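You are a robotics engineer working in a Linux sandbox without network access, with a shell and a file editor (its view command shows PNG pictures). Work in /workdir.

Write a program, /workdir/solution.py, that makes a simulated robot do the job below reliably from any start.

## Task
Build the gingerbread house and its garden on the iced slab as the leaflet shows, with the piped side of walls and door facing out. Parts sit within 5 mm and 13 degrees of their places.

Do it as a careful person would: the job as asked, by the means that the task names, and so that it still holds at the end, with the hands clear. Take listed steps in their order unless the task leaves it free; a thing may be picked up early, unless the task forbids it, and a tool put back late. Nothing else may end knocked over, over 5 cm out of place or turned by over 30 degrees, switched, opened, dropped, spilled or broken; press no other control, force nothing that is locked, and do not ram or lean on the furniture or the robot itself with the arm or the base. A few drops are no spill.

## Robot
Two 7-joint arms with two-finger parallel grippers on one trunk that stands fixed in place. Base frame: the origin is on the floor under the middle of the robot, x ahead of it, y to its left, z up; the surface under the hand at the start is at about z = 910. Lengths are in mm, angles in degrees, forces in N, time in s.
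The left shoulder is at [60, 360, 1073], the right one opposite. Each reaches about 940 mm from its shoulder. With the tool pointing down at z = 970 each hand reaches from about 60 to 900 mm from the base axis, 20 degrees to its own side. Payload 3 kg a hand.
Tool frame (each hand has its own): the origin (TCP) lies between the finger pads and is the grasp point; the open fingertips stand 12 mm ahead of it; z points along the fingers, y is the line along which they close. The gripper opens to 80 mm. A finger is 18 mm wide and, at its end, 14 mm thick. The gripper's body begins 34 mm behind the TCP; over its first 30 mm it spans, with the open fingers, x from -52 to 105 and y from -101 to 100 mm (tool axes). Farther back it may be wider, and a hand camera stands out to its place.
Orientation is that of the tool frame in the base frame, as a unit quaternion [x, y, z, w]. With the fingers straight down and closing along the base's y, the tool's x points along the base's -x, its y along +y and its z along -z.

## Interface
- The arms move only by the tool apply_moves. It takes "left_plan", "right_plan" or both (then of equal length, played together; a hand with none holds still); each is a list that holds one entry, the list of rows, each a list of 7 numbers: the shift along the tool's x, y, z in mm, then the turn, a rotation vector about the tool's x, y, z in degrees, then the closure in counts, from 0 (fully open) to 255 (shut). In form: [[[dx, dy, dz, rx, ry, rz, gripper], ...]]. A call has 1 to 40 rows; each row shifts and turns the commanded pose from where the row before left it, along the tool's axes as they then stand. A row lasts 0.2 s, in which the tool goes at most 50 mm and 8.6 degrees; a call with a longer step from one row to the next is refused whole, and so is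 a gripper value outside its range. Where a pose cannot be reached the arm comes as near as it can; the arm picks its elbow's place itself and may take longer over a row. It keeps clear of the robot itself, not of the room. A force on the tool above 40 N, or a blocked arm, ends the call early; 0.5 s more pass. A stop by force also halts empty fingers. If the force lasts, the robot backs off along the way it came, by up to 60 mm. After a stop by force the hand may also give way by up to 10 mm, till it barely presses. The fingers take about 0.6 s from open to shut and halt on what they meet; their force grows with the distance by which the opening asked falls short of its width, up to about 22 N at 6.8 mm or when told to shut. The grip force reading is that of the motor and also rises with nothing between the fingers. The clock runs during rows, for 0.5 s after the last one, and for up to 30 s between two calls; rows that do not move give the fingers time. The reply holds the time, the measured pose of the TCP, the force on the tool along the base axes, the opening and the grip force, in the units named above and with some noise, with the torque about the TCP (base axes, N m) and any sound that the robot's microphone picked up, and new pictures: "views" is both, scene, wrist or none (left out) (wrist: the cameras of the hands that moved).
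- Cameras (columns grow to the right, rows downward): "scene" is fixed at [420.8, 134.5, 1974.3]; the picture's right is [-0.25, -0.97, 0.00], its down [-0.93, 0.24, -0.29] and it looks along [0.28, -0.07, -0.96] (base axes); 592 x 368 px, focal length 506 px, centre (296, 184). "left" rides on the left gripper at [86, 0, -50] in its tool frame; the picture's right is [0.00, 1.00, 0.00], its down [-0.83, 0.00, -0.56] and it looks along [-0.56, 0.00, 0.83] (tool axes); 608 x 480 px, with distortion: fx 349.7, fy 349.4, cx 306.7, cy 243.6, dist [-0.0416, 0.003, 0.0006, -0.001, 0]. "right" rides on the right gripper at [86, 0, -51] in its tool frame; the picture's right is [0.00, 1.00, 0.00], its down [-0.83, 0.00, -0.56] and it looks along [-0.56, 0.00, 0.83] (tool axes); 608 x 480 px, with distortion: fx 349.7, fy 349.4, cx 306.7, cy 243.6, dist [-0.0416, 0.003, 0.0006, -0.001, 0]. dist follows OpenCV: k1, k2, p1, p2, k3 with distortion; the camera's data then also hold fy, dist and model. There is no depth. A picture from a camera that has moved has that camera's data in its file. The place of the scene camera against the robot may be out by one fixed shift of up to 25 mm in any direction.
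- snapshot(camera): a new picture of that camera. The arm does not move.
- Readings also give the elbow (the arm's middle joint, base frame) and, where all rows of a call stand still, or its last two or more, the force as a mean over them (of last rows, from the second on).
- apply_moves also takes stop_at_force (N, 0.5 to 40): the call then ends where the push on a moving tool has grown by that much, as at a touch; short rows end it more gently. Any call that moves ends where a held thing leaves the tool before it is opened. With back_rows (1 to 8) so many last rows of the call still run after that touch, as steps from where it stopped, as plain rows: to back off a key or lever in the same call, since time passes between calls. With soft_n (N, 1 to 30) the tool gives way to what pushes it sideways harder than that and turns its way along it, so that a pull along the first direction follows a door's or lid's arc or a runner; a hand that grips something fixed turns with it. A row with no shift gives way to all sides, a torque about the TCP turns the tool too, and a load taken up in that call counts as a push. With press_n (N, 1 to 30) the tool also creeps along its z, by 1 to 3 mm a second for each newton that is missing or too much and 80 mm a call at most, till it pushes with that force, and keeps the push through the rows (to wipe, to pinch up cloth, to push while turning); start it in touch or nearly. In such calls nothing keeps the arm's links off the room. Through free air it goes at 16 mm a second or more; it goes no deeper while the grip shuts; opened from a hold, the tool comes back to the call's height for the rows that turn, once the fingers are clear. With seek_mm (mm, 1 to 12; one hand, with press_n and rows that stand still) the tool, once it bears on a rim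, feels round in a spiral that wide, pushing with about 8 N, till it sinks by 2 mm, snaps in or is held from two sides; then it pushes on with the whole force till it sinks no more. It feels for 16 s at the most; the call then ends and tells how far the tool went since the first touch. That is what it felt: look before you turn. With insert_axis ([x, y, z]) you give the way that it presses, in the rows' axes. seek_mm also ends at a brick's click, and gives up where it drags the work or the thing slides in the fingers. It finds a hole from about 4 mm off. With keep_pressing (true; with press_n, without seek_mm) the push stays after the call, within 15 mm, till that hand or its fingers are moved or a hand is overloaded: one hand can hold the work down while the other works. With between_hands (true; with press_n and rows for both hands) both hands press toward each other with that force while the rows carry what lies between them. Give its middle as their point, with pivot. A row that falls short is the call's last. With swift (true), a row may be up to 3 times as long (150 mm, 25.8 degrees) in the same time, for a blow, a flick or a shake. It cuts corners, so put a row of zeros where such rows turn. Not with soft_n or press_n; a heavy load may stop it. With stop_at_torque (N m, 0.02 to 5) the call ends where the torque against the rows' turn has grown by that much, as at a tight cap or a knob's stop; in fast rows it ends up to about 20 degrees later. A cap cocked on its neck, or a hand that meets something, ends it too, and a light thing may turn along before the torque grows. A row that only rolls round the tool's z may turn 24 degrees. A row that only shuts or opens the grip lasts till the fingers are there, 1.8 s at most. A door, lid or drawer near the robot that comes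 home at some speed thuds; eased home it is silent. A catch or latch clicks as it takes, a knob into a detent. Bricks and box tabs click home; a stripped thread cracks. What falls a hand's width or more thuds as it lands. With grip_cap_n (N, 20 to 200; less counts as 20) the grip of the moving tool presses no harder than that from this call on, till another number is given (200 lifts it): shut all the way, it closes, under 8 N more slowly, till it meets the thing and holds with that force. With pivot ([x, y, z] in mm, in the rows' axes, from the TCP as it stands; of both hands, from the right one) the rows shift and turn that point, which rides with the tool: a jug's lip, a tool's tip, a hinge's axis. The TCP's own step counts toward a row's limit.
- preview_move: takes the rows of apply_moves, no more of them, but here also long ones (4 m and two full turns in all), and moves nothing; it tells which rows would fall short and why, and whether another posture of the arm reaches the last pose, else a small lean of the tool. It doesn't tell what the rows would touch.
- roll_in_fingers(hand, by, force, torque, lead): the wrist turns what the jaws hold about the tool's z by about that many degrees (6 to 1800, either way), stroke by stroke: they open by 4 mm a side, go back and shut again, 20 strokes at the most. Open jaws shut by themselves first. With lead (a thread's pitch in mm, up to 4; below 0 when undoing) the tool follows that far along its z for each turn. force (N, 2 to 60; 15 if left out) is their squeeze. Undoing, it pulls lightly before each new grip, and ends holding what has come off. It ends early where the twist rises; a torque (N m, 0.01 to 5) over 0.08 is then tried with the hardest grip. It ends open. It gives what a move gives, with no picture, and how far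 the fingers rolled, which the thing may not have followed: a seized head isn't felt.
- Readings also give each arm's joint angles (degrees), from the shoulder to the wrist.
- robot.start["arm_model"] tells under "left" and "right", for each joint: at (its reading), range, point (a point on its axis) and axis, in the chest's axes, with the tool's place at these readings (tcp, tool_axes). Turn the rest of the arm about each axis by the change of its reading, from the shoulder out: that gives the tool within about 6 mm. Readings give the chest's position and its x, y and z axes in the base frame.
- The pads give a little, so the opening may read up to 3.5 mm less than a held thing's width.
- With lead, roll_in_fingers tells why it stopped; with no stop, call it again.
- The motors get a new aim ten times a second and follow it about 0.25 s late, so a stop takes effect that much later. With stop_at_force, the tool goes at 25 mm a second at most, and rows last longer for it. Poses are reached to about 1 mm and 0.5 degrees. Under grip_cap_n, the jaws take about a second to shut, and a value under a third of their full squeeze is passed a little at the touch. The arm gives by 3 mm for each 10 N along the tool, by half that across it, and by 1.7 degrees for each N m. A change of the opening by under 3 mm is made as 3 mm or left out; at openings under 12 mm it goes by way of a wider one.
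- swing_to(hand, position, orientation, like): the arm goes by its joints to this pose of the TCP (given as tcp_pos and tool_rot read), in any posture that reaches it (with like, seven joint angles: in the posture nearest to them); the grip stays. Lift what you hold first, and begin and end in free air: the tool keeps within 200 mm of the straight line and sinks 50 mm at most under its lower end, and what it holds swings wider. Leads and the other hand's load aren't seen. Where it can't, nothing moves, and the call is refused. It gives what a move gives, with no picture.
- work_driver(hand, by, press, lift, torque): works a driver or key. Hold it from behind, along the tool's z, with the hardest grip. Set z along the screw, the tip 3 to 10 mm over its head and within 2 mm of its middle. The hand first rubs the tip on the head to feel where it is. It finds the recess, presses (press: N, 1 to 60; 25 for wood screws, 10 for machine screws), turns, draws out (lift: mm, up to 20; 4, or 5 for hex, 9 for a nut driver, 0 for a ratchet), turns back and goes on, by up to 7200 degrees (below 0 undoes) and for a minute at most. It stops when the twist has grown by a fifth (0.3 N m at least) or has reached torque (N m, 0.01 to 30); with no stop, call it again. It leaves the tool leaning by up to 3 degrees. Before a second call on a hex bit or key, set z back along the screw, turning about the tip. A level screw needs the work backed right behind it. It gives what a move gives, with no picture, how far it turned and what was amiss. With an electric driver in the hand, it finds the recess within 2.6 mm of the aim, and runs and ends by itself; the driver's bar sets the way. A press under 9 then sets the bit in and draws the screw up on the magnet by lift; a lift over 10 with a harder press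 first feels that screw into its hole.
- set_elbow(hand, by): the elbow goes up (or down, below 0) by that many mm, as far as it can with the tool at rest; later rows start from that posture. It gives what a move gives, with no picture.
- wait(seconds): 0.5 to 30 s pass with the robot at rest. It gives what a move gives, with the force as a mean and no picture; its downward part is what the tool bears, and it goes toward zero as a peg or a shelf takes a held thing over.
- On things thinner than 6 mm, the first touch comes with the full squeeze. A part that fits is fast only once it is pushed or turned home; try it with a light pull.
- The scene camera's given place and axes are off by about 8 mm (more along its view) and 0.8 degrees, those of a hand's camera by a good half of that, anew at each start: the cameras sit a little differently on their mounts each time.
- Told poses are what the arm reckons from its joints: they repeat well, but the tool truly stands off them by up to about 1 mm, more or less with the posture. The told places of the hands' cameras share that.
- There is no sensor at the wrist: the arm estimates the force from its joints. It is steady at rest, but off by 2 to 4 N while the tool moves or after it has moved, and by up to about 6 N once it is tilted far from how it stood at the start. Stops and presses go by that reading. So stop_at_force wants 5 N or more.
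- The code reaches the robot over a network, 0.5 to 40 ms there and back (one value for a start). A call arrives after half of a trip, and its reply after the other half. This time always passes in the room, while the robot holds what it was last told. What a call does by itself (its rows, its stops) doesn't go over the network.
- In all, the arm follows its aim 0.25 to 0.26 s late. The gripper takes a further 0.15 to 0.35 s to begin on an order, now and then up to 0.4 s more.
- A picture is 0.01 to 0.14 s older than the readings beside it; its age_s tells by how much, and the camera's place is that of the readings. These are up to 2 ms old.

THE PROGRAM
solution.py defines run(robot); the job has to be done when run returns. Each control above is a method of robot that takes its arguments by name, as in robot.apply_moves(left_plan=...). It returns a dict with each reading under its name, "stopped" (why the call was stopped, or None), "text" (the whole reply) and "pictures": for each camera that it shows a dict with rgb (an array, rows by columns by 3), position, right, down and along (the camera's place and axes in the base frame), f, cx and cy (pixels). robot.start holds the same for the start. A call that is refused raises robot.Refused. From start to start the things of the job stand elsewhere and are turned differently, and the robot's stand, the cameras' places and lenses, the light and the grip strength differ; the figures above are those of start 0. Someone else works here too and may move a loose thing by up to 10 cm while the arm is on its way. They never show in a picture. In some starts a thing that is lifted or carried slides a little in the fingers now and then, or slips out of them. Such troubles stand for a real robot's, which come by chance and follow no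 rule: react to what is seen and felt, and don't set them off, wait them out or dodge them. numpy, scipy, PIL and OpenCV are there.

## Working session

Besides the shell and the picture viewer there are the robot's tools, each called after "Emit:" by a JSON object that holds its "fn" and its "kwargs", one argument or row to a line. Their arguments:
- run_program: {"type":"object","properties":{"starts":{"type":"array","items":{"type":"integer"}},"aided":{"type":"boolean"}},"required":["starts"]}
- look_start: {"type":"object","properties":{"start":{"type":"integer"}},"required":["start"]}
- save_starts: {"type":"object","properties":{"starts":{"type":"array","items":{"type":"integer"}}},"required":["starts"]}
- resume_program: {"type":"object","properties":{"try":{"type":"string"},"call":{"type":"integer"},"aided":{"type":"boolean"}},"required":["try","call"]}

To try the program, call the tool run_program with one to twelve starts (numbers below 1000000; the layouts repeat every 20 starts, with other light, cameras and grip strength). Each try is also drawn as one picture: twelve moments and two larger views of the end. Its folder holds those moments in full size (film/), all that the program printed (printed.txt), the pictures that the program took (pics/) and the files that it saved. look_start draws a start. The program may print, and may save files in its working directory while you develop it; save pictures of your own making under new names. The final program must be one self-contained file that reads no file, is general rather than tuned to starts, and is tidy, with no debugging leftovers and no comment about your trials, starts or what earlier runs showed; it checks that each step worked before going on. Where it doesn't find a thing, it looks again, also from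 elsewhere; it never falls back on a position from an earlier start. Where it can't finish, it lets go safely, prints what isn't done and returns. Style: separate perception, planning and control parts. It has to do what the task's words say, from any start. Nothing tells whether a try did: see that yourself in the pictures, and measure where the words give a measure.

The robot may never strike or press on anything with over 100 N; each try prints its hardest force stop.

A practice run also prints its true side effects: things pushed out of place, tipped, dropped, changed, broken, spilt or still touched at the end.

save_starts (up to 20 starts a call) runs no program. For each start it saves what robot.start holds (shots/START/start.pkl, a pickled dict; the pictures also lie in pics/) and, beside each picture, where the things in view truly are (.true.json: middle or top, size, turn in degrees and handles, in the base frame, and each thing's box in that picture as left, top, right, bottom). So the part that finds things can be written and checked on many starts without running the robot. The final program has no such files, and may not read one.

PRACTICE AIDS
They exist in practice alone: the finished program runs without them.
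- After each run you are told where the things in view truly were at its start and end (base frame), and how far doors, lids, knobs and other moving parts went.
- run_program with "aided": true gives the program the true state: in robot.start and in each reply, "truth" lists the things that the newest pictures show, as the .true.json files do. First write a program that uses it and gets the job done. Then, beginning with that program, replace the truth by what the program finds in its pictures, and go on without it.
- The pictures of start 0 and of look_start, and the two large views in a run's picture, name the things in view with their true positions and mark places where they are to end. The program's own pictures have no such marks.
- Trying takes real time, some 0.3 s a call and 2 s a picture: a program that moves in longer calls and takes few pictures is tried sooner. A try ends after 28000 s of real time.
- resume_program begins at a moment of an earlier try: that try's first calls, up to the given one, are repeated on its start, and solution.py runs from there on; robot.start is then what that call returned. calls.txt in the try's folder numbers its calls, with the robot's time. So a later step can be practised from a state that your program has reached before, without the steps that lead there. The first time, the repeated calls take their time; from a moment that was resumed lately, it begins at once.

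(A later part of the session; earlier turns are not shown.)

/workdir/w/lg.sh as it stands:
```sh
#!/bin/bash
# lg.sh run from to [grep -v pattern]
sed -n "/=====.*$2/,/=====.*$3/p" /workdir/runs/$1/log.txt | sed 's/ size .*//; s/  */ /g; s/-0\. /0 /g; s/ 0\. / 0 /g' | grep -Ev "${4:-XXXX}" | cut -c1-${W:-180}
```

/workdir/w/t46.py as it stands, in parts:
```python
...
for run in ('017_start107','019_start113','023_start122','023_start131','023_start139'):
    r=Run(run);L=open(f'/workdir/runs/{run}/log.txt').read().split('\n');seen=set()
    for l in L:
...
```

```bash
cd /workdir; grep -H "PRINT" runs/01[5-9]*/log.txt runs/02[34]*/log.txt | sed 's/runs\///; s/\/log.txt//; s/\[\([0-9]*\) [0-9]*s\] PRINT/\1/' | cut -c1-170
```

```text
015_start60:154 Setback (lowering the plain gable): the left arm did not arrive (stopped in row 6 (left hand): the held thing left the tool; the commanded pose is now the
015_start60:157 Setback (set in the plain gable): it slipped out of the fingers.
015_start60:164 Setback (set in the plain gable): no hand can take it as it lies.
015_start60:170 Setback (set in the plain gable): no hand can take it as it lies.
015_start60:176 Setback (set in the plain gable): no hand can take it as it lies.
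015_start60:176 FAILED set in the plain gable
015_start60:397 Setback (lowering the door): it is not seen in the fingers.
015_start60:403 Setback (lowering the door): it is not seen in the fingers.
015_start60:410 Setback (set in the door): it does not go in as it is held.
015_start60:433 Setback (lowering the door): it is not seen in the fingers.
015_start60:439 Setback (lowering the door): it is not seen in the fingers.
015_start60:446 Setback (set in the door): it does not go in as it is held.
015_start60:489 Setback (lowering the door): it is not seen in the fingers.
015_start60:495 Setback (lowering the door): it is not seen in the fingers.
015_start60:502 Setback (set in the door): it does not go in as it is held.
015_start60:525 Setback (lowering the door): it is not seen in the fingers.
015_start60:531 Setback (lowering the door): it is not seen in the fingers.
015_start60:538 Setback (set in the door): it does not go in as it is held.
015_start60:538 FAILED set in the door
015_start60:595 Setback (set in the right roof panel): it is not seen in its place after it was let go.
015_start60:657 Setback (lowering the right roof panel): it is not seen in the fingers.
015_start60:670 Setback (lowering the right roof panel): it is not seen in the fingers.
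015_start60:677 Setback (set in the right roof panel): it does not go in as it is held.
015_start60:703 Setback (lowering the right roof panel): it is not seen in the fingers.
015_start60:716 Setback (lowering the right roof panel): it is not seen in the fingers.
015_start60:723 Setback (set in the right roof panel): it does not go in as it is held.
015_start60:750 Setback (lowering the right roof panel): it is not seen in the fingers.
015_start60:756 Setback (lowering the right roof panel): it is not seen in the fingers.
015_start60:763 Setback (set in the right roof panel): it does not go in as it is held.
015_start60:763 FAILED set in the right roof panel
015_start60:782 Setback (lowering the left roof panel): the right arm did not arrive (stopped in row 12 (right hand): the held thing left the tool; the commanded pose is 
015_start60:785 Setback (set in the left roof panel): it slipped out of the fingers.
015_start60:842 Setback (lowering the left roof panel): it is not seen in the fingers.
015_start60:848 Setback (lowering the left roof panel): it is not seen in the fingers.
015_start60:855 Setback (set in the left roof panel): it does not go in as it is held.
015_start60:878 Setback (lowering the left roof panel): it is not seen in the fingers.
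015_start60:884 Setback (lowering the left roof panel): it is not seen in the fingers.
015_start60:891 Setback (set in the left roof panel): it does not go in as it is held.
015_start60:914 Setback (lowering the left roof panel): it is not seen in the fingers.
015_start60:920 Setback (lowering the left roof panel): it is not seen in the fingers.
015_start60:927 Setback (set in the left roof panel): it does not go in as it is held.
015_start60:927 FAILED set in the left roof panel
015_start60:972 Setback (set in the wafer roll): it is not seen in its place after it was let go.
015_start60:1060 Setback (set in the wafer roll): it is nowhere to be seen.
015_start60:1132 Setback (set in the wafer roll): it is nowhere to be seen.
015_start60:1198 Setback (set in the wafer roll): it is nowhere to be seen.
015_start60:1198 FAILED set in the wafer roll
015_start60:1292 Setback (set in the green tree): it is nowhere to be seen.
015_start60:1370 Setback (set in the green tree): it is nowhere to be seen.
015_start60:1448 Setback (set in the green tree): it is nowhere to be seen.
015_start60:1526 Setback (set in the green tree): it is nowhere to be seen.
015_start60:1526 FAILED set in the green tree
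015_start60:1570 Setback (lowering the white tree): it is not seen in the fingers.
015_start60:1576 Setback (lowering the white tree): it is not seen in the fingers.
015_start60:1583 Setback (set in the white tree): it does not go in as it is held.
015_start60:1728 Setback (set in the white tree): the right arm did not arrive (out of reach).
015_start60:1740 Setback (set in the white tree): the right arm did not arrive (out of reach).
015_start60:1904 Setback (set in the white tree): it is nowhere to be seen.
015_start60:1904 FAILED set in the white tree
015_start60:2021 Setback (set in the green gumdrop): it is nowhere to be seen.
015_start60:2087 Setback (set in the green gumdrop): it is nowhere to be seen.
015_start60:2153 Setback (set in the green gumdrop): it is nowhere to be seen.
015_start60:2219 Setback (set in the green gumdrop): it is nowhere to be seen.
015_start60:2219 FAILED set in the green gumdrop
015_start60:2270 Setback (lowering the yellow gumdrop): it is not seen in the fingers.
015_start60:2276 Setback (lowering the yellow gumdrop): it is not seen in the fingers.
015_start60:2283 Setback (set in the yellow gumdrop): it does not go in as it is held.
015_start60:2313 Setback (lowering the yellow gumdrop): it is not seen in the fingers.
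015_start60:2326 Setback (lowering the yellow gumdrop): it is not seen in the fingers.
015_start60:2333 Setback (set in the yellow gumdrop): it does not go in as it is held.
015_start60:2357 Setback (lowering the yellow gumdrop): it is not seen in the fingers.
015_start60:2363 Setback (lowering the yellow gumdrop): it is not seen in the fingers.
015_start60:2370 Setback (set in the yellow gumdrop): it does not go in as it is held.
015_start60:2392 Setback (lowering the yellow gumdrop): it has slid so far in the fingers that the hand has no room.
015_start60:2398 Setback (lowering the yellow gumdrop): it has slid so far in the fingers that the hand has no room.
015_start60:2405 Setback (set in the yellow gumdrop): it does not go in as it is held.
015_start60:2405 FAILED set in the yellow gumdrop
015_start60:2447 Setback (lowering the right fence): it does not hold still in the fingers.
015_start60:2476 Setback (set in the left fence): the right arm did not arrive (out of reach).
015_start60:2613 Setback (check all parts): no hand can take it as it lies.
015_start60:2631 Setback (check all parts): no hand can take it as it lies.
015_start60:2649 Setback (check all parts): no hand can take it as it lies.
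015_start60:2667 Setback (check all parts): no hand can take it as it lies.
015_start60:2667 FAILED check all parts
015_start60:2669 The house and its garden stand.
015_start85:57 Setback (ready the red gumdrop): the left arm did not arrive (out of reach).
015_start85:81 Setback (ready the red gumdrop): the right arm did not arrive (out of reach).
015_start85:107 Setback (ready the red gumdrop): the right arm did not arrive (out of reach).
015_start85:135 Setback (ready the red gumdrop): the left arm did not arrive (out of reach).
015_start85:135 FAILED ready the red gumdrop
015_start85:167 Setback (lowering the plain gable): the left arm did not arrive (stopped in row 5 (left hand): the held thing left the tool; the commanded pose is now the
015_start85:170 Setback (set in the plain gable): it slipped out of the fingers.
015_start85:249 Setback (set in the star gable): it is not seen in its place after it was let go.
015_start85:284 Setback (set in the star gable): the fingers met something on their way to it.
015_start85:300 Setback (set in the star gable): the fingers met something on their way to it.
015_start85:316 Setback (set in the star gable): the fingers met something on their way to it.
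015_start85:316 FAILED set in the star gable
015_start85:360 Setback (lowering the left side wall): it stopped 60 mm and 1 degrees from its place.
015_start85:383 Setback (lowering the left side wall): it stopped 61 mm and 1 degrees from its place.
015_start85:390 Setback (set in the left side wall): it does not go in as it is held.
015_start85:435 Setback (lowering the left side wall): it stopped 61 mm and 0 degrees from its place.
015_start85:464 Setback (lowering the left side wall): it stopped 61 mm and 1 degrees from its place.
015_start85:471 Setback (set in the left side wall): it does not go in as it is held.
015_start85:509 Setback (lowering the left side wall): it stopped 60 mm and 1 degrees from its place.
015_start85:538 Setback (lowering the left side wall): it stopped 60 mm and 2 degrees from its place.
015_start85:545 Setback (set in the left side wall): it does not go in as it is held.
015_start85:581 Setback (lowering the left side wall): it stopped 61 mm and 1 degrees from its place.
015_start85:602 Setback (lowering the left side wall): it stopped 59 mm and 1 degrees from its place.
015_start85:609 Setback (set in the left side wall): it does not go in as it is held.
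015_start85:609 FAILED set in the left side wall
015_start85:614 Setback (set in the right side wall): no hand can take it as it lies.
015_start85:618 Setback (set in the right side wall): no hand can take it as it lies.
015_start85:622 Setback (set in the right side wall): no hand can take it as it lies.
015_start85:626 Setback (set in the right side wall): no hand can take it as it lies.
015_start85:626 FAILED set in the right side wall
015_start85:644 Setback (lowering the chimney): the right arm did not arrive (out of reach).
015_start85:648 Setback (lowering the chimney): the right arm did not arrive (out of reach).
015_start85:655 Setback (set in the chimney): it does not go in as it is held.
015_start85:675 Setback (lowering the chimney): the right arm did not arrive (out of reach).
015_start85:678 Setback (lowering the chimney): the right arm did not arrive (out of reach).
015_start85:685 Setback (set in the chimney): it does not go in as it is held.
015_start85:706 Setback (lowering the chimney): the right arm did not arrive (out of reach).
015_start85:710 Setback (lowering the chimney): the right arm did not arrive (out of reach).
015_start85:717 Setback (set in the chimney): it does not go in as it is held.
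015_start85:738 Setback (lowering the chimney): the right arm did not arrive (out of reach).
015_start85:742 Setback (lowering the chimney): the right arm did not arrive (out of reach).
015_start85:749 Setback (set in the chimney): it does not go in as it is held.
015_start85:749 FAILED set in the chimney
015_start85:770 Setback (lowering the door): it is not seen in the fingers.
015_start85:776 Setback (lowering the door): it is not seen in the fingers.
015_start85:783 Setback (set in the door): it does not go in as it is held.
015_start85:806 Setback (lowering the door): it is not seen in the fingers.
015_start85:812 Setback (lowering the door): it is not seen in the fingers.
015_start85:819 Setback (set in the door): it does not go in as it is held.
015_start85:873 Setback (lowering the door): it is not seen in the fingers.
015_start85:879 Setback (lowering the door): it is not seen in the fingers.
015_start85:886 Setback (set in the door): it does not go in as it is held.
015_start85:927 Setback (lowering the door): it is not seen in the fingers.
015_start85:933 Setback (lowering the door): it is not seen in the fingers.
015_start85:940 Setback (set in the door): it does not go in as it is held.
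015_start85:940 FAILED set in the door
015_start85:989 Setback (lowering the right roof panel): it does not hold still in the fingers.
015_start85:1033 Setback (lowering the left roof panel): the right arm did not arrive (out of reach).
015_start85:1037 Setback (lowering the left roof panel): the right arm did not arrive (out of reach).
015_start85:1044 Setback (set in the left roof panel): it does not go in as it is held.
015_start85:1064 Setback (lowering the left roof panel): the right arm did not arrive (out of reach).
015_start85:1067 Setback (lowering the left roof panel): the right arm did not arrive (out of reach).
015_start85:1074 Setback (set in the left roof panel): it does not go in as it is held.
015_start85:1094 Setback (lowering the left roof panel): the right arm did not arrive (out of reach).
015_start85:1097 Setback (lowering the left roof panel): the right arm did not arrive (out of reach).
015_start85:1104 Setback (set in the left roof panel): it does not go in as it is held.
015_start85:1124 Setback (lowering the left roof panel): the right arm did not arrive (out of reach).
015_start85:1127 Setback (lowering the left roof panel): the right arm did not arrive (out of reach).
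015_start85:1134 Setback (set in the left roof panel): it does not go in as it is held.
015_start85:1134 FAILED set in the left roof panel
015_start85:1155 Setback (set in the wafer roll): it slipped out of the fingers.
015_start85:1175 Setback (set in the wafer roll): it slipped out of the fingers.
015_start85:1197 Setback (lowering the wafer roll): the right arm did not arrive (out of reach).
015_start85:1200 Setback (set in the wafer roll): it slipped out of the fingers.
015_start85:1201 Setback (set in the wafer roll): the right arm did not arrive (out of reach).
015_start85:1201 FAILED set in the wafer roll
015_start85:1225 Setback (lowering the green tree): it is not seen in the fingers.
015_start85:1231 Setback (lowering the green tree): it is not seen in the fingers.
015_start85:1238 Setback (set in the green tree): it does not go in as it is held.
015_start85:1261 Setback (lowering the green tree): it is not seen in the fingers.
015_start85:1267 Setback (lowering the green tree): it is not seen in the fingers.
015_start85:1274 Setback (set in the green tree): it does not go in as it is held.
015_start85:1366 Setback (set in the green tree): it is nowhere to be seen.
015_start85:1450 Setback (set in the green tree): it is nowhere to be seen.
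015_start85:1450 FAILED set in the green tree
015_start85:1470 Setback (lowering the white tree): it is not seen in the fingers.
015_start85:1476 Setback (lowering the white tree): it is not seen in the fingers.
015_start85:1483 Setback (set in the white tree): it does not go in as it is held.
015_start85:1654 Setback (set in the white tree): it is nowhere to be seen.
015_start85:1817 Setback (set in the white tree): it is nowhere to be seen.
015_start85:1979 Setback (set in the white tree): it is nowhere to be seen.
015_start85:1979 FAILED set in the white tree
015_start85:2006 Setback (set in the red gumdrop): the left arm did not arrive (out of reach).
015_start85:2034 Setback (set in the red gumdrop): the left arm did not arrive (out of reach).
015_start85:2060 Setback (set in the red gumdrop): the left arm did not arrive (out of reach).
015_start85:2086 Setback (set in the red gumdrop): the right arm did not arrive (out of reach).
< truncated lines 182-254 >
...t87:714 Setback (set in the red gumdrop): the left camera cannot get a view.
015_start87:714 Setback (set in the red gumdrop): the left camera cannot get a view.
015_start87:714 Setback (set in the red gumdrop): the left camera cannot get a view.
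015_start87:714 Setback (set in the red gumdrop): the left camera cannot get a view.
015_start87:714 FAILED set in the red gumdrop
015_start87:714 Setback (set in the green gumdrop): the left camera cannot get a view.
015_start87:714 Setback (set in the green gumdrop): the left camera cannot get a view.
015_start87:714 Setback (set in the green gumdrop): the left camera cannot get a view.
015_start87:714 Setback (set in the green gumdrop): the left camera cannot get a view.
015_start87:714 FAILED set in the green gumdrop
015_start87:714 Setback (set in the yellow gumdrop): the left camera cannot get a view.
015_start87:714 Setback (set in the yellow gumdrop): the left camera cannot get a view.
015_start87:714 Setback (set in the yellow gumdrop): the left camera cannot get a view.
015_start87:714 Setback (set in the yellow gumdrop): the left camera cannot get a view.
015_start87:714 FAILED set in the yellow gumdrop
015_start87:715 Setback (set in the right fence): the left arm did not arrive (out of reach).
015_start87:716 Setback (set in the right fence): the left arm did not arrive (out of reach).
015_start87:717 Setback (set in the right fence): the left arm did not arrive (out of reach).
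015_start87:718 Setback (set in the right fence): the left arm did not arrive (out of reach).
015_start87:718 FAILED set in the right fence
015_start87:719 Setback (set in the left fence): the left arm did not arrive (out of reach).
015_start87:720 Setback (set in the left fence): the left arm did not arrive (out of reach).
015_start87:721 Setback (set in the left fence): the left arm did not arrive (out of reach).
015_start87:722 Setback (set in the left fence): the left arm did not arrive (out of reach).
015_start87:722 FAILED set in the left fence
015_start87:722 Setback (set in the left stick): the left camera cannot get a view.
015_start87:722 Setback (set in the left stick): the left camera cannot get a view.
015_start87:722 Setback (set in the left stick): the left camera cannot get a view.
015_start87:722 Setback (set in the left stick): the left camera cannot get a view.
015_start87:722 FAILED set in the left stick
015_start87:722 Setback (set in the right stick): the left camera cannot get a view.
015_start87:722 Setback (set in the right stick): the left camera cannot get a view.
015_start87:722 Setback (set in the right stick): the left camera cannot get a view.
015_start87:722 Setback (set in the right stick): the left camera cannot get a view.
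015_start87:722 FAILED set in the right stick
015_start87:722 Setback (check all parts): the left camera cannot get a view.
015_start87:722 Setback (check all parts): the left camera cannot get a view.
015_start87:722 Setback (check all parts): the left camera cannot get a view.
015_start87:722 Setback (check all parts): the left camera cannot get a view.
015_start87:722 FAILED check all parts
015_start87:723 Setback (take the left hand away): the left arm did not arrive (out of reach).
015_start87:724 Setback (take the left hand away): the left arm did not arrive (out of reach).
015_start87:725 Setback (take the left hand away): the left arm did not arrive (out of reach).
015_start87:726 Setback (take the right hand away): the right arm did not arrive (out of reach).
015_start87:727 Setback (take the right hand away): the right arm did not arrive (out of reach).
015_start87:728 Setback (take the right hand away): the right arm did not arrive (out of reach).
015_start87:728 The house and its garden stand.
016_start101:247 Setback (lowering the left side wall): it stopped 7 mm and 0 degrees from its place.
016_start101:293 Setback (lowering the left side wall): it stopped 3 mm and 0 degrees from its place.
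016_start101:300 Setback (set in the left side wall): it does not go in as it is held.
016_start101:384 Setback (lowering the left side wall): the left arm did not arrive (stopped in row 6 (left hand): the held thing left the tool; the commanded pose is now
016_start101:385 Setback (set in the left side wall): it slipped out of the fingers.
016_start101:416 Setback (set in the left side wall): no hand can take it as it lies.
016_start101:442 Setback (set in the left side wall): no hand can take it as it lies.
016_start101:442 FAILED set in the left side wall
016_start101:481 Setback (lowering the right side wall): the right arm did not arrive (stopped in row 9 (right hand): the held thing left the tool; the commanded pose is 
016_start101:482 Setback (set in the right side wall): it slipped out of the fingers.
016_start106:195 Setback (set in the plain gable): it is not seen in its place after it was let go.
016_start106:200 Setback (set in the plain gable): no hand can take it as it lies.
016_start106:741 Setback (lowering the white tree): it is not seen in the fingers.
016_start106:743 Setback (lowering the white tree): the right arm did not arrive (out of reach).
016_start106:750 Setback (set in the white tree): it does not go in as it is held.
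016_start106:877 Setback (lowering the white tree): it is not seen in the fingers.
016_start106:949 Setback (lowering the red gumdrop): it has slid so far in the fingers that the hand has no room.
016_start106:955 Setback (lowering the red gumdrop): it has slid so far in the fingers that the hand has no room.
016_start106:962 Setback (set in the red gumdrop): it does not go in as it is held.
016_start106:1029 Setback (lowering the red gumdrop): it stopped 3 mm and 16 degrees from its place.
017_start107:59 Setback (ready the red gumdrop): the right arm did not arrive (out of reach).
017_start107:387 Setback (lowering the door): it stopped 4 mm and 0 degrees from its place.
017_start107:1010 The house and its garden stand.
017_start111:116 Setback (ready the red gumdrop): no hand can take it as it lies.
017_start111:122 Setback (ready the red gumdrop): no hand can take it as it lies.
017_start111:128 Setback (ready the red gumdrop): no hand can take it as it lies.
017_start111:134 Setback (ready the red gumdrop): no hand can take it as it lies.
017_start111:134 FAILED ready the red gumdrop
017_start111:535 Setback (lowering the left roof panel): the right camera cannot get a view.
017_start111:536 Setback (lowering the left roof panel): the right camera cannot get a view.
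017_start111:544 Setback (set in the left roof panel): it does not go in as it is held.
017_start111:585 Setback (lowering the left roof panel): the right camera cannot get a view.
017_start111:586 Setback (lowering the left roof panel): the right camera cannot get a view.
018_start107:202 Setback (lowering the left side wall): forced drop.
018_start107:206 Setback (set in the left side wall): it slipped out of the fingers.
018_start107:446 Setback (lowering the chimney): forced drop.
018_start107:450 Setback (set in the chimney): it slipped out of the fingers.
018_start107:475 Setback (set in the chimney): no hand can take it as it lies.
018_start107:500 Setback (set in the chimney): no hand can take it as it lies.
018_start107:525 Setback (set in the chimney): no hand can take it as it lies.
018_start107:525 FAILED set in the chimney
018_start107:547 Setback (lowering the door): forced drop.
018_start107:551 Setback (set in the door): it slipped out of the fingers.
018_start107:574 Setback (set in the door): no hand can take it as it lies.
018_start107:597 Setback (set in the door): no hand can take it as it lies.
018_start107:620 Setback (set in the door): no hand can take it as it lies.
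018_start107:620 FAILED set in the door
019_start102:72 Setback (ready the wafer roll): the fingers find no hold on it.
019_start102:96 Setback (ready the wafer roll): the fingers find no hold on it.
019_start102:120 Setback (ready the wafer roll): the fingers find no hold on it.
019_start102:134 Setback (ready the wafer roll): the fingers met something on their way to it.
019_start102:134 FAILED ready the wafer roll
019_start102:694 Setback (set in the wafer roll): the fingers find no hold on it.
019_start102:728 Setback (set in the wafer roll): the fingers met something on their way to it.
019_start102:773 Setback (set in the wafer roll): the fingers find no hold on it.
019_start102:819 Setback (set in the wafer roll): the fingers find no hold on it.
019_start102:819 FAILED set in the wafer roll
019_start113:679 Setback (lowering the white tree): it has slid so far in the fingers that the hand has no room.
019_start113:1057 The house and its garden stand.
023_start122:1096 Setback (push the slab back): it does not slide.
023_start122:1114 Setback (push the slab back): it does not slide.
023_start122:1132 Setback (push the slab back): it does not slide.
023_start122:1134 Not done: push the slab back.
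023_start131:955 Setback (lowering the left fence): it stopped 5 mm and 0 degrees from its place.
023_start131:990 Setback (set in the left fence): it is not seen in its place after it was let go.
023_start131:1157 The house and its garden stand.
023_start139:688 Setback (lowering the white tree): it stopped 25 mm and 6 degrees from its place.
023_start139:695 Setback (lowering the white tree): it is not seen in the fingers.
023_start139:704 Setback (set in the white tree): it does not go in as it is held.
023_start139:1110 The house and its garden stand.
024_start121:936 Setback (lowering the left stick): it is not seen in the fingers.
024_start121:943 Setback (lowering the left stick): it is not seen in the fingers.
024_start121:954 Setback (set in the left stick): it does not go in as it is held.
024_start121:1086 The house and its garden stand.
024_start123:60 Setback (draw the slab near): the fingertips find nothing to bear on.
024_start123:72 Setback (draw the slab near): the fingertips find nothing to bear on.
024_start123:84 Setback (draw the slab near): the fingertips find nothing to bear on.
024_start123:96 Setback (draw the slab near): the fingertips find nothing to bear on.
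024_start123:96 FAILED draw the slab near
024_start123:120 Setback (lowering the plain gable): the left arm did not arrive (out of reach).
024_start123:126 Setback (lowering the plain gable): the left arm did not arrive (out of reach).
024_start123:135 Setback (set in the plain gable): it does not go in as it is held.
024_start123:331 Setback (lowering the right side wall): the left arm did not arrive (out of reach).
024_start123:342 Setback (lowering the right side wall): the left arm did not arrive (out of reach).
024_start126:378 Setback (lowering the chimney): it is not seen in the fingers.
024_start126:382 Setback (set in the chimney): it slipped out of the fingers.
024_start126:1124 The house and its garden stand.
024_start128:1022 The house and its garden stand.
```

```bash
cd /workdir; W=200 w/lg.sh 024_start121 "left stick" "right stick" | head -52; grep -h slid runs/02[34]*/log.txt | grep rack
```

```text
[911 253s] ===== set in the left stick
[915 254s] recognise [246, 247] left stick 0.84 57/68 40/50 58/84 [ 654.9 -278.12 953.23] x [ 1. -0.04 0 ] z [0. 0 1.] belief-truth [-0.1 -0.12 0.23]
[915 254s] plan left stick | right g0.0 c0.0 gap28 at[ 0 0. 49.] z[0 0 -1.] | right g0.0 c0.0 gap28 at[ 0 0. 49.] z[0 0 -1.]
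[917 254s] fit [246, 247, 248] left stick 25/33+28/31+27/35 d[ 0.24 0.13 -0.22 0.19 -0.2 -0.99]
[919 254s] opening right 28 27.9 0.0
[921 254s] feel right short 0.5 [ 0.6 -3.3 0.3]
[923 254s] opening right 8.2 9.6 4.2
[925 254s] holds right True (10, 0.5) 9.6 3.9
[928 254s] holds right True (10,) 9.3 3.7
[929 254s] holds right True (10,) 9.3 4.1
[931 255s] fit [249] slab 85/98 d[ 0.32 -0.08 0 0 0. 0.07]
[936 256s] fit [250, 251] left stick 14/69+7/43 d[-1.8 -0.1 1.63 0.17 7.28 -0.01] slab 73/98+157/185 d[-0.24 -0.02 0 0. 0 -0.04]
[936 256s] fit [250] left stick 10/35 d[ 3.18 0 6.49 0 33.69 0 ]
[936 256s] fit [250, 251] left stick 12/36+7/70 d[ 1.33 -0.03 0.95 0.3 0.11 -0.2 ] slab 73/98+145/173 d[-0.27 0.04 0 0. 0 -0.03]
[936 256s] fit [250] left stick 15/63 d[11.98 0 6.19 0 22.55 0 ]
[936 257s] fit [250, 251] left stick 16/62+7/42 d[-3.03 -0.5 -1.75 0.95 -0.9 -0.24] slab 73/98+151/179 d[-0.32 -0.09 0 0. 0 -0.03]
[936 257s] fit [250] left stick 10/31 d[-5.07 0 4.22 0 22.76 0 ]
[936 257s] fit [250, 251] left stick 9/25+7/59 d[-1.55 -0.04 -0.18 0.18 1.9 -0.14] slab 73/98+150/178 d[-0.26 0 0 0. 0 -0.03]
[936 257s] fit [250] left stick 19/64 d[15.03 0 8.54 0 3.22 0 ]
[936 258s] fit [250, 251] left stick 21/66+4/40 d[ 1.77 -0.18 1.99 0.01 2.38 -0.07] slab 73/97+145/173 d[-0.31 0.02 0 0. 0 -0.03]
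[936 258s] fit [250] left stick 15/65 d[13.14 0 8.98 0 18.45 0 ]
[936 258s] fit [250, 251] left stick 21/66+4/43 d[ 2.13 -0.32 1.41 0.17 1.28 -0.14] slab 73/97+146/174 d[-0.34 0 0 0. 0 -0.03]
[936 258s] fit [250] left stick 8/38 d[ 2.52 0 5.58 0 16.56 0 ]
[936 258s] fit [250, 251] left stick 10/34+6/79 d[-4.96 0.14 -0.61 -0.02 4.24 0 ] slab 73/98+145/173 d[-0.21 0.01 0 0. 0 -0.03]
[936 258s] fit [250] left stick 15/56 d[14.28 0 3.08 0 10.15 0 ]
[936 259s] fit [250, 251] left stick 19/62+7/42 d[ 1.39 -0.46 0.33 0.63 -1. -0.16] slab 73/98+150/178 d[-0.34 -0.04 0 0. 0 -0.03]
[936 259s] fit [250] left stick 16/68 d[ 6.66 0 -1.22 0 26.39 0 ]
[936 259s] fit [250, 251] left stick 14/61+10/50 d[-2.06 -0.38 -0.64 0.47 1.72 -0.1 ] slab 73/98+156/184 d[-0.33 -0.05 0 0. 0 -0.03]
[936 259s] fit [250] left stick 10/30 d[ 1.11 0 0.84 0 23.05 0 ]
[936 259s] fit [250, 251] left stick 7/25+5/59 d[-0.64 0.13 0.16 -0.04 1.81 0 ] slab 73/98+150/178 d[-0.23 0.04 0 0. 0 -0.03]
[936 259s] fit [250] left stick 16/72 d[ 9.3 0 3.39 0 8.34 0 ]
[936 260s] fit [250, 251] left stick 14/64+9/46 d[-3.4 -0.35 -0.94 0.36 3.21 -0.07] slab 73/98+152/180 d[-0.31 -0.07 0 0. 0 -0.03]
[936 260s] fit [250] left stick 16/64 d[ 6.72 0 1.99 0 21.07 0 ]
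[936 260s] fit [250, 251] left stick 17/70+6/46 d[-2.83 -0.4 -0.92 0.41 1. -0.05] slab 73/97+152/180 d[-0.31 -0.07 0 0. 0 -0.03]
[936 260s] fit [250] left stick 14/30 d[ 2.83 0 1.42 0 28.43 0 ]
[936 261s] fit [250, 251] left stick 13/29+5/72 d[ 0.16 0.11 -0.02 0.19 -0.2 -0.22] slab 73/98+145/173 d[-0.24 0.05 0 0. 0 -0.03]
[936 261s] fit [250] left stick 12/40 d[-1.24 0 11.02 0 32.52 0 ]
[936 261s] fit [250, 251] left stick 12/36+6/69 d[-0.92 -0.04 0.73 0.28 1.03 -0.19] slab 73/98+145/173 d[-0.26 0.01 0 0. 0 -0.03]
[936 261s] fit [250] left stick 17/49 d[ 8.47 0 9.42 0 18.53 0 ]
[936 261s] fit [250, 251] left stick 19/57+5/39 d[ 1.79 0.01 0.55 0.18 -0.86 0 ] slab 73/98+147/175 d[-0.27 0.05 0 0. 0 -0.03]
[936 261s] fit [250] left stick 10/35 d[-2.87 0 9.99 0 18.92 0 ]
[936 262s] fit [250, 251] left stick 12/35+6/69 d[-0.1 -0.07 0 0.27 -0.19 -0.18] slab 73/98+145/173 d[-0.27 0.02 0 0. 0 -0.03]
[936 262s] fit [250] left stick 20/59 d[ 6. 0 1.25 0 9.71 0 ]
[936 262s] fit [250, 251] left stick 20/64+5/42 d[ 2.76 0.43 -0.2 0.03 -3.42 0.16] slab 73/98+145/173 d[-0.17 0.11 0 0. 0 -0.03]
[936 262s] fit [250] left stick 12/67 d[-4.28 0 -1.16 0 19.52 0 ]
[936 263s] fit [250, 251] left stick 18/60+7/41 d[ 1.41 -0.76 1.65 0.79 5.14 -0.22] slab 73/98+150/178 d[-0.41 -0.08 0 0. 0 -0.03]
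[936 263s] fit [250] left stick 15/30 d[-8.59 0 8.96 0 27.18 0 ]
[936 263s] fit [250, 251] left stick 13/29+5/74 d[-2.51 0.11 -0.18 0.17 0.9 -0.19] slab 73/98+144/172 d[-0.23 0.02 0 0. 0 -0.03]
[936 263s] fit [250] left stick 12/36 d[ 4.03 0 6.9 0 33.62 0 ]
[936 263s] fit [250, 251] left stick 12/35+6/69 d[ 0.51 -0.07 0.53 0.27 0.13 -0.18] slab 73/98+145/173 d[-0.27 0.02 0 0. 0 -0.03]
[936 263s] measured [-4.2 -1.25 29.98 0.04 7.39 -0.19] in hand [-1.8 -0.1 1.63 0.17 7.28 -0.01] belief-truth [-10.36 0.1 17.72]
[936 263s] PRINT Setback (lowering the left stick): it is not seen in the fingers.
[186 85s]   slid rack [-24.   0.   0.] [-19.06  -6.85  -0.  ] 3.269471763694289
[161 74s]   slid rack [-32.   0.   0.] [-29.14  -2.19  -0.  ] -0.872375081949143
```

```bash
cd /workdir; cat src/c_vision.py
```

```text
# --------------------------------------------------------------------------------------------
# Perception: pictures, colours, coarse search and edge fitting
# --------------------------------------------------------------------------------------------

CAMERA_IN_TOOL = shift(86.05, 0, -51) @ turn(z=90) @ turn(x=-34.23)
LOOKALIKES = {
    "dark": ("black", "brown", "chocolate", "cocoa", "green", "hand", "red", "stripe"),
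    "chocolate": ("black", "brown", "cocoa", "dark", "hand"),
    "brown": ("black", "chocolate", "cocoa", "dark", "piping", "red", "stripe"),
    "cocoa": ("black", "brown", "chocolate", "dark", "hand", "piping", "red", "stripe"),
    "piping": ("", "black", "dark", "green", "hand", "pink", "white", "wood", "yellow"),
    "white": ("", "hand", "pink", "piping"),
    "wood": ("brown", "chocolate", "cocoa", "green", "yellow"),
    "pink": ("", "red", "white"),
    "stripe": ("brown", "chocolate", "cocoa", "dark", "hand", "red"),
    "red": ("dark", "hand", "stripe"), "green": ("hand", "stripe"), "yellow": ("hand", "piping")}
CLOSE_UP = 170.0


def ramp(values, zero_at, one_at):
    return np.clip((values - zero_at) / (one_at - zero_at), 0, 1)


class Offset:
    """An unknown small correction of a pose, with its expected spread in mm and degrees."""

    def __init__(self, spread):
        self.spread = np.maximum(spread, 1e-4)
        self.value = np.zeros(6)


class Camera:
    """What is learnt about a hand camera: how it sits on its mount, and how it shows white."""

    def __init__(self):
        self.mount = Offset([4, 4, 8, 0.5, 0.5, 0.5])
        self.gains = np.ones(3, np.float32)


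class Shot:
    """One picture, together with the hands as they stood when it was taken."""

    def __init__(self, picture, camera, hands=()):
        self.rgb, self.camera, self.hands = np.asarray(picture["rgb"], np.float32), camera, list(hands)
        left, _, right = np.linalg.svd(np.array([picture["right"], picture["down"], picture["along"]], float).T)
        self.told = shift(*picture["position"])
        self.told[:3, :3] = left @ right
        self.focal = np.array([picture["f"], picture.get("fy", picture["f"])])
        self.centre = np.array([picture["cx"], picture["cy"]])
        self.distortion = np.asarray(picture.get("dist", np.zeros(5)), float)
        self.error = Offset([0.35, 0.35, 0.35, 0.03, 0.03, 0.03])
        self.cues = {}

    @property
    def pose(self):
        return self.told @ twist(self.camera.mount.value) @ twist(self.error.value)

    def project(self, points):
        local = apply(inverse(self.pose), points)
        x, y = np.moveaxis(np.clip(local[..., :2] / np.maximum(local[..., 2:], 1), -2, 2), -1, 0)
        k1, k2, p1, p2, k3 = self.distortion
        r2 = x * x + y * y
        gain = 1 + r2 * (k1 + r2 * (k2 + r2 * k3))
        flat = np.stack([x * gain + 2 * p1 * x * y + p2 * (r2 + 2 * x * x),
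                         y * gain + p1 * (r2 + 2 * y * y) + 2 * p2 * x * y], -1)
        return flat * self.focal + self.centre

    def shows(self, pixels, border=4):
        return ((pixels > border) & (pixels < np.array(self.rgb.shape[1::-1]) - 1 - border)).all(-1)

    def cue(self, colour):
        """For each pixel, from 0 to 1, how much it looks like the given colour of the kit."""
        if colour not in self.cues:
            self.cues[colour] = colour_cue(cv2.GaussianBlur(self.rgb, (0, 0), 0.6) * self.camera.gains, colour)
        return self.cues[colour]


def colour_cue(rgb, colour):
    red, green, blue = np.moveaxis(np.log(rgb + 12), -1, 0)
    warmth, yellowness = red - green, green - blue
    grey = rgb.mean(2)
    if colour in ("dark", "chocolate"):
        surround = cv2.morphologyEx(grey, cv2.MORPH_CLOSE, np.ones((61, 61) if colour == "dark" else (15, 15), np.uint8))
        return ramp(grey / (surround + 1), 0.65, 0.35) if colour == "dark" else ramp(grey / (surround + 1), 0.8, 0.5)
    if colour in ("brown", "cocoa", "piping"):
        brown = ramp(warmth - 0.4 * yellowness, 0.18, 0.38) * ramp(warmth - yellowness, 1.0, 0.6)
        if colour == "piping":
            return 1 - np.maximum(brown, ramp(grey, 55, 30))
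        return brown if colour == "brown" else np.maximum(brown, ramp(grey, 105, 62))
    if colour == "red":
        return ramp(warmth - yellowness, 0.25, 0.65)
    if colour == "stripe":
        return ramp(cv2.morphologyEx(warmth - 0.8 * np.maximum(yellowness, 0), cv2.MORPH_TOPHAT, np.ones((31, 31), np.uint8)), 0.1, 0.4)
    if colour == "green":
        return ramp(-warmth, 0.15, 0.45)
    if colour == "yellow":
        return ramp(yellowness - 1.3 * warmth, 0.45, 0.75) * ramp(-warmth, 0.4, 0.2)
    if colour == "wood":
        return ramp(yellowness - 0.3 * warmth, 0.14, 0.28)
    if colour == "pink":
        return ramp(warmth - yellowness, 0.12, 0.25) * ramp(yellowness, 0.15, 0.0)
    return ramp(np.abs(warmth) + np.abs(yellowness), 0.36, 0.16) * ramp(grey, 50, 90)


def sample(image, pixels):
    pixels = pixels.astype(np.float32)
    return cv2.remap(image, pixels[..., 0], pixels[..., 1], cv2.INTER_LINEAR)


def cast(things, origin, points):
    """What the lines of sight through points meet first: its distance, its index and its colour."""
    rays = unit(points - origin)
    depth, owner, colour = np.full(len(rays), np.inf), np.full(len(rays), -1), np.full(len(rays), "", "U12")
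    for index, thing in enumerate(things):
        pose = thing.pose
        distance, piece = thing.shape.hit(apply(inverse(pose), origin), rays @ pose[:3, :3])
        nearer = distance < depth
        depth[nearer], owner[nearer], colour[nearer] = distance[nearer], index, thing.shape.colours[piece[nearer]]
    return depth, owner, colour


def outline(thing, colour, others, eye, focal=350.0):
    """The points of a thing's edges that part one of its colours from other colours, seen from eye.

    Returns the points in the thing's frame, and for each a step out of the colour: one pixel,
    or in a close-up about half a millimetre.
    """
    local, directions, normals, colours = thing.shape.edges
    local_eye = apply(inverse(thing.pose), eye)
    keep = (np.einsum("nfk,nk->nf", normals, local_eye - local).max(1) > 0) & (colours == colour)
    local, normals, sight = local[keep], normals[keep], local[keep] - local_eye
    distance = np.linalg.norm(sight, axis=1)
    across = unit(np.cross(sight, directions[keep])) * np.maximum(distance, CLOSE_UP)[:, None] / focal
    probes = apply(thing.pose, local + np.array([-1.2, -0.1, 0.1, 2.5, -2.5, 1.2])[:, None, None] * across)
    depth, owner, met = (a.reshape(6, -1) for a in cast([thing, *others], eye, probes.reshape(-1, 3)))
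    inside = (owner == 0) & (met == colour)
    outside = ~np.isin(met, (colour, *LOOKALIKES[colour])) & ((owner == 0) | (depth > distance - 4))
    forwards = inside[0] & inside[1] & outside[2] & outside[3]
    backwards = inside[5] & inside[2] & outside[1] & outside[4]
    across = across * np.where(forwards, 1, -1)[:, None]
    rounding = unit(across) - normals.sum(1) / (1 + dot(normals[:, 0], normals[:, 1]))
    on_silhouette = np.where(forwards, owner[2], owner[1]) != 0
    local = local + thing.shape.bevel * on_silhouette[:, None] * dot(rounding, unit(across)) * unit(across)
    return local[forwards | backwards], across[forwards | backwards]


def edge_slopes(points, normals, camera, focal, frame):
    """How far edge points move in a picture as they shift along and turn about a frame's axes."""
    seen = apply(inverse(camera), points)
    pull = normals * focal / seen[:, 2:]
    pull = np.c_[pull, -(pull * seen[:, :2]).sum(1) / seen[:, 2]] @ camera[:3, :3].T @ frame[:3, :3]
    return np.c_[pull, np.radians(np.cross(apply(inverse(frame), points), pull))]


class EdgeMatch:
    """The outline of one of a thing's colours, paired with the edges that a picture shows near it."""

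    def __init__(self, thing, colour, others, shot, reach):
        self.thing, self.colour, self.shot = thing, colour, shot
        local, across = outline(thing, colour, [*others, *shot.hands], shot.pose[:3, 3], shot.focal[0])
        pixels = shot.project(apply(thing.pose, local))
        seen = shot.shows(pixels)
        self.expected = int(seen.sum())
        self.local, self.normals, self.targets = np.zeros((0, 3)), np.zeros((0, 2)), np.zeros((0, 2))
        if self.expected:
            local, pixels = local[seen], pixels[seen]
            normals = self.image_normals(local, across[seen], pixels)
            offsets, found = self.find_edges(pixels, normals, reach)
            self.local, self.normals = local[found], (normals / dot(normals, normals))[found]
            self.targets = (pixels + normals * offsets[:, None])[found]

    def image_normals(self, local, across, pixels):
        sight = local - apply(inverse(self.thing.pose), self.shot.pose[:3, 3])
        along = self.shot.project(apply(self.thing.pose, local + np.cross(unit(sight), across))) - pixels
        outwards = self.shot.project(apply(self.thing.pose, local + across)) - pixels
        normals = unit(along[:, ::-1] * [1, -1])
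        return normals * np.sign(dot(normals, outwards)) * np.maximum(CLOSE_UP / np.sqrt(dot(sight, sight)), 1)

    def find_edges(self, pixels, normals, reach):
        """Along each normal: where the colour ends, first by its cue and then by the light's mix."""
        steps = np.arange(-reach - 2, reach + 2.01, 0.5)
        cue = sample(self.shot.cue(self.colour), pixels[:, None] + steps[:, None] * normals[:, None])
        kernel = np.array([[1, 1, 1, 1, 0, -1, -1, -1, -1]], np.float32) / 4
        drop, steps = cv2.filter2D(cue, -1, kernel)[:, 4:-4], steps[4:-4]
        best = (drop * np.exp(-0.4 * (steps / reach) ** 2)).argmax(1)
        rows = np.arange(len(best))
        fine = steps[best][:, None] + np.arange(-3, 3.01, 0.25)
        light = (sample(self.shot.rgb, pixels[:, None] + fine[..., None] * normals[:, None]) / 255) ** 2
        contrast = unit(light[:, -8:].mean(1) - light[:, :8].mean(1))
        profile = np.einsum("nsk,nk->ns", light, contrast)
        slope = cv2.GaussianBlur(profile[:, 4:] - profile[:, :-4], (7, 1), 1.5)
        peak = slope[:, 2:-2].argmax(1) + 2
        before, top, after = (slope[rows, peak + k] for k in (-1, 0, 1))
        between = np.clip(0.5 * (before - after) / np.minimum(before - 2 * top + after, -1e-6), -1, 1)
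        return fine[rows, peak + 2] + 0.25 * between, drop[rows, best] > 0.35

    def residuals(self):
        return ((self.shot.project(apply(self.thing.pose, self.local)) - self.targets) * self.normals).sum(1)

    @property
    def matched(self):
        return int((np.abs(self.residuals()) < 1.2).sum())

    def slopes(self, frame):
        return edge_slopes(apply(self.thing.pose, self.local), self.normals, self.shot.pose, self.shot.focal, frame)


class Unknown:
    """A thing whose pose is to be fitted, and how it may move along and about a frame's axes."""

    def __init__(self, thing, spread, frame=None):
        self.thing, self.offset = thing, Offset(spread)
        self.frame = shift(*thing.middle) if frame is None else frame
        self.local = inverse(self.frame) @ thing.pose
        self.expected = self.matched = 0

    @property
    def support(self):
        """The share of the expected outline that the pictures bear out."""
        return self.matched / max(self.expected, 12)

    @property
    def refuted(self):
        """Whether enough of the outline should be in view to tell that the thing is not there."""
        return self.matched < 0.5 * self.expected - 4

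    @property
    def merit(self):
        return 2 * self.matched - self.expected

    @property
    def pose(self):
        return self.frame @ twist(self.offset.value) @ self.local


def fit(unknowns, shots, scene, reaches=(6, 4, 2.5, 2), calibrate=False):
    """Moves things, and within their own accuracy the cameras, till outlines and pictures agree."""
    offsets = [unknown.offset for unknown in unknowns] + [shot.error for shot in shots]
    offsets += list({shot.camera.mount for shot in shots}) if calibrate else []
    column = {offset: slice(6 * k, 6 * k + 6) for k, offset in enumerate(offsets)}
    stiffness = np.concatenate([offset.spread for offset in offsets]) ** -2.0
    for reach in reaches:
        matches = [(unknown, EdgeMatch(unknown.thing, colour, [t for t in scene if t is not unknown.thing], shot, reach))
                   for unknown in unknowns for colour in unknown.thing.colours for shot in shots]
        for tolerance in (reach / 2, reach / 3, reach / 4, reach / 4):
            normal = np.diag(stiffness)
            gradient = stiffness * np.concatenate([offset.value for offset in offsets])
            for unknown, match in matches:
                residuals = match.residuals()
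                slopes = np.zeros((len(residuals), len(stiffness)))
                slopes[:, column[unknown.offset]] = match.slopes(unknown.frame @ shift(*unknown.offset.value[:3]))
                for offset in (match.shot.error, match.shot.camera.mount):
                    if offset in column:
                        slopes[:, column[offset]] = -match.slopes(match.shot.pose)
                weights = 1 / (tolerance ** 2 + residuals ** 2) / (1 + (residuals / (3 * tolerance)) ** 2)
                normal += slopes.T @ (slopes * weights[:, None])
                gradient += slopes.T @ (residuals * weights)
            step = np.linalg.solve(normal, -gradient)
            for offset in offsets:
                offset.value = offset.value + step[column[offset]]
            for unknown in unknowns:
                unknown.thing.pose = unknown.pose
    for unknown in unknowns:
        unknown.matches = [match for owner, match in matches if owner is unknown]
        unknown.expected = sum(match.expected for match in unknown.matches)
        unknown.matched = sum(match.matched for match in unknown.matches)
    return unknowns[0].support


def fill(canvas, pixels, value):
    cv2.fillConvexPoly(canvas, cv2.convexHull(np.int32(np.round(pixels * 8))), value, shift=3)


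class Clues:
    """Where pictures show each colour, apart from the things that are known."""

    def __init__(self, shots, scene):
        self.shots, self.scene, self.maps = shots, scene, {}

    def evidence(self, shot, colour):
        """From 0 to 1; zero where a hand is in the way or a known thing explains the colour."""
        if (shot, colour) not in self.maps:
            silent, back = np.zeros(shot.rgb.shape[:2], np.uint8), inverse(shot.pose)
            for thing in [*self.scene, *shot.hands]:
                for piece_colour, corners in thing.shape.pieces:
                    if piece_colour in (colour, "hand", *LOOKALIKES[colour]):
                        points = apply(thing.pose, corners)
                        if apply(back, points)[:, 2].min() > 15:
                            fill(silent, shot.project(points), 1)
            self.maps[shot, colour] = shot.cue(colour) * (cv2.dilate(silent, np.ones((7, 7), np.uint8)) == 0)
        return self.maps[shot, colour]


class Floor:
    """A picture's evidence for a colour, laid out on a level plane round a centre."""

    def __init__(self, clues, shot, colour, centre, half_size, cell):
        self.colour, self.centre, self.cell, self.eye = colour, centre, cell, shot.pose[:3, 3]
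        self.half = int(half_size / cell)
        steps = np.arange(-self.half, self.half + 1) * cell
        self.evidence = sample(clues.evidence(shot, colour), shot.project(centre + np.dstack(np.meshgrid(steps, steps, [0]))))

    def cells(self, points):
        """Where points fall on the plane as the camera sees them, in cells from its centre."""
        sight = points - self.eye
        on_plane = self.eye + sight * (self.centre[2] - self.eye[2]) / np.minimum(sight[..., 2:], -1)
        return (on_plane - self.centre)[..., :2] / self.cell

    def agreement(self, shape, pose, rim):
        """How well the patches that a shape shows of this colour fit, for each cell of its middle."""
        middle = self.cells(apply(pose, shape.middle))
        cells, grow = self.cells(apply(pose, shape.corners)) - middle, max(1, round(rim / self.cell))
        half = min(int(np.abs(cells).max()) + grow + 1, self.half)
        inside, whole = np.zeros((2, 2 * half + 1, 2 * half + 1), np.uint8)
        fill(whole, cells + half, 1)
        rows, columns = np.nonzero(whole)
        ground = self.centre + np.c_[columns - half + middle[0], rows - half + middle[1], 0 * rows] * self.cell
        depth, _, colours = cast([Thing("trial", shape, pose=pose)], self.eye, ground)
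        inside[rows, columns], whole[rows, columns] = colours == self.colour, np.isfinite(depth)
        around = cv2.dilate(inside, np.ones((2 * grow + 1,) * 2, np.uint8)) - inside
        if inside.sum() < 0.65 * whole.sum():
            around *= whole
        template = np.float32(inside / max(inside.sum(), 1) - around / max(around.sum(), 1))
        return cv2.filter2D(self.evidence, -1, template, borderType=cv2.BORDER_CONSTANT)


def sweep(shape, colour, clues, centre, turns, radius, lifts=(0,), cell=1.5, rim=4):
    """Tries a shape at each given orientation, with its middle anywhere near centre.

    Returns (score, pose) for the best place at each orientation, best first. Each picture
    adds up to 1 to the score.
    """
    half_size = radius + 1.5 * shape.radius + 2 * max(np.abs(lifts))
    floors = [Floor(clues, shot, colour, centre, half_size, cell) for shot in clues.shots
              if shot.shows(shot.project(centre), -350 * radius / np.linalg.norm(shot.pose[:3, 3] - centre))]
    steps = np.arange(-radius, radius + cell / 2, cell)
    middles = centre + np.stack(np.meshgrid(steps, steps, lifts), -1).reshape(len(steps), -1, 3)
    lookups = [floor.cells(middles) + floor.half for floor in floors]
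    results = []
    for orientation in turns:
        pose = placed_at(centre, orientation) @ shift(*-shape.middle)
        scores = np.zeros(middles.shape[:2])
        for floor, lookup in zip(floors, lookups):
            scores += sample(floor.agreement(shape, pose, rim), lookup)
        best = np.unravel_index(scores.argmax(), scores.shape)
        results.append((float(scores[best]), shift(*middles[best] - centre) @ pose))
    return sorted(results, key=lambda result: -result[0])
```

```bash
cd /workdir; cat w/v.py; python w/v.py 024_start121 "left stick" 250 251 252 253 -h 70
```

```text
"v.py RUN part n1 n2 ... [-h half] : crops round a part in saved shots"
from ds import *
a=sys.argv[1:];h=70
if '-h' in a: i=a.index('-h');h=int(a[i+1]);del a[i:i+2]
r=Run(a[0]);ims=[]
for n in a[2:]:
    n,_,m=n.partition(':');w=r.world(int(m or n));p=[t for t in [*w.parts,w.slab,w.rack,w.board] if t.name==a[1]][0]
    ims.append(cv2.resize(crop(r.shot(int(n)),p.middle,h,3,[p]),(400,400),interpolation=cv2.INTER_AREA))
tile(ims,min(len(ims),4),'/workdir/pics/v.png')
```

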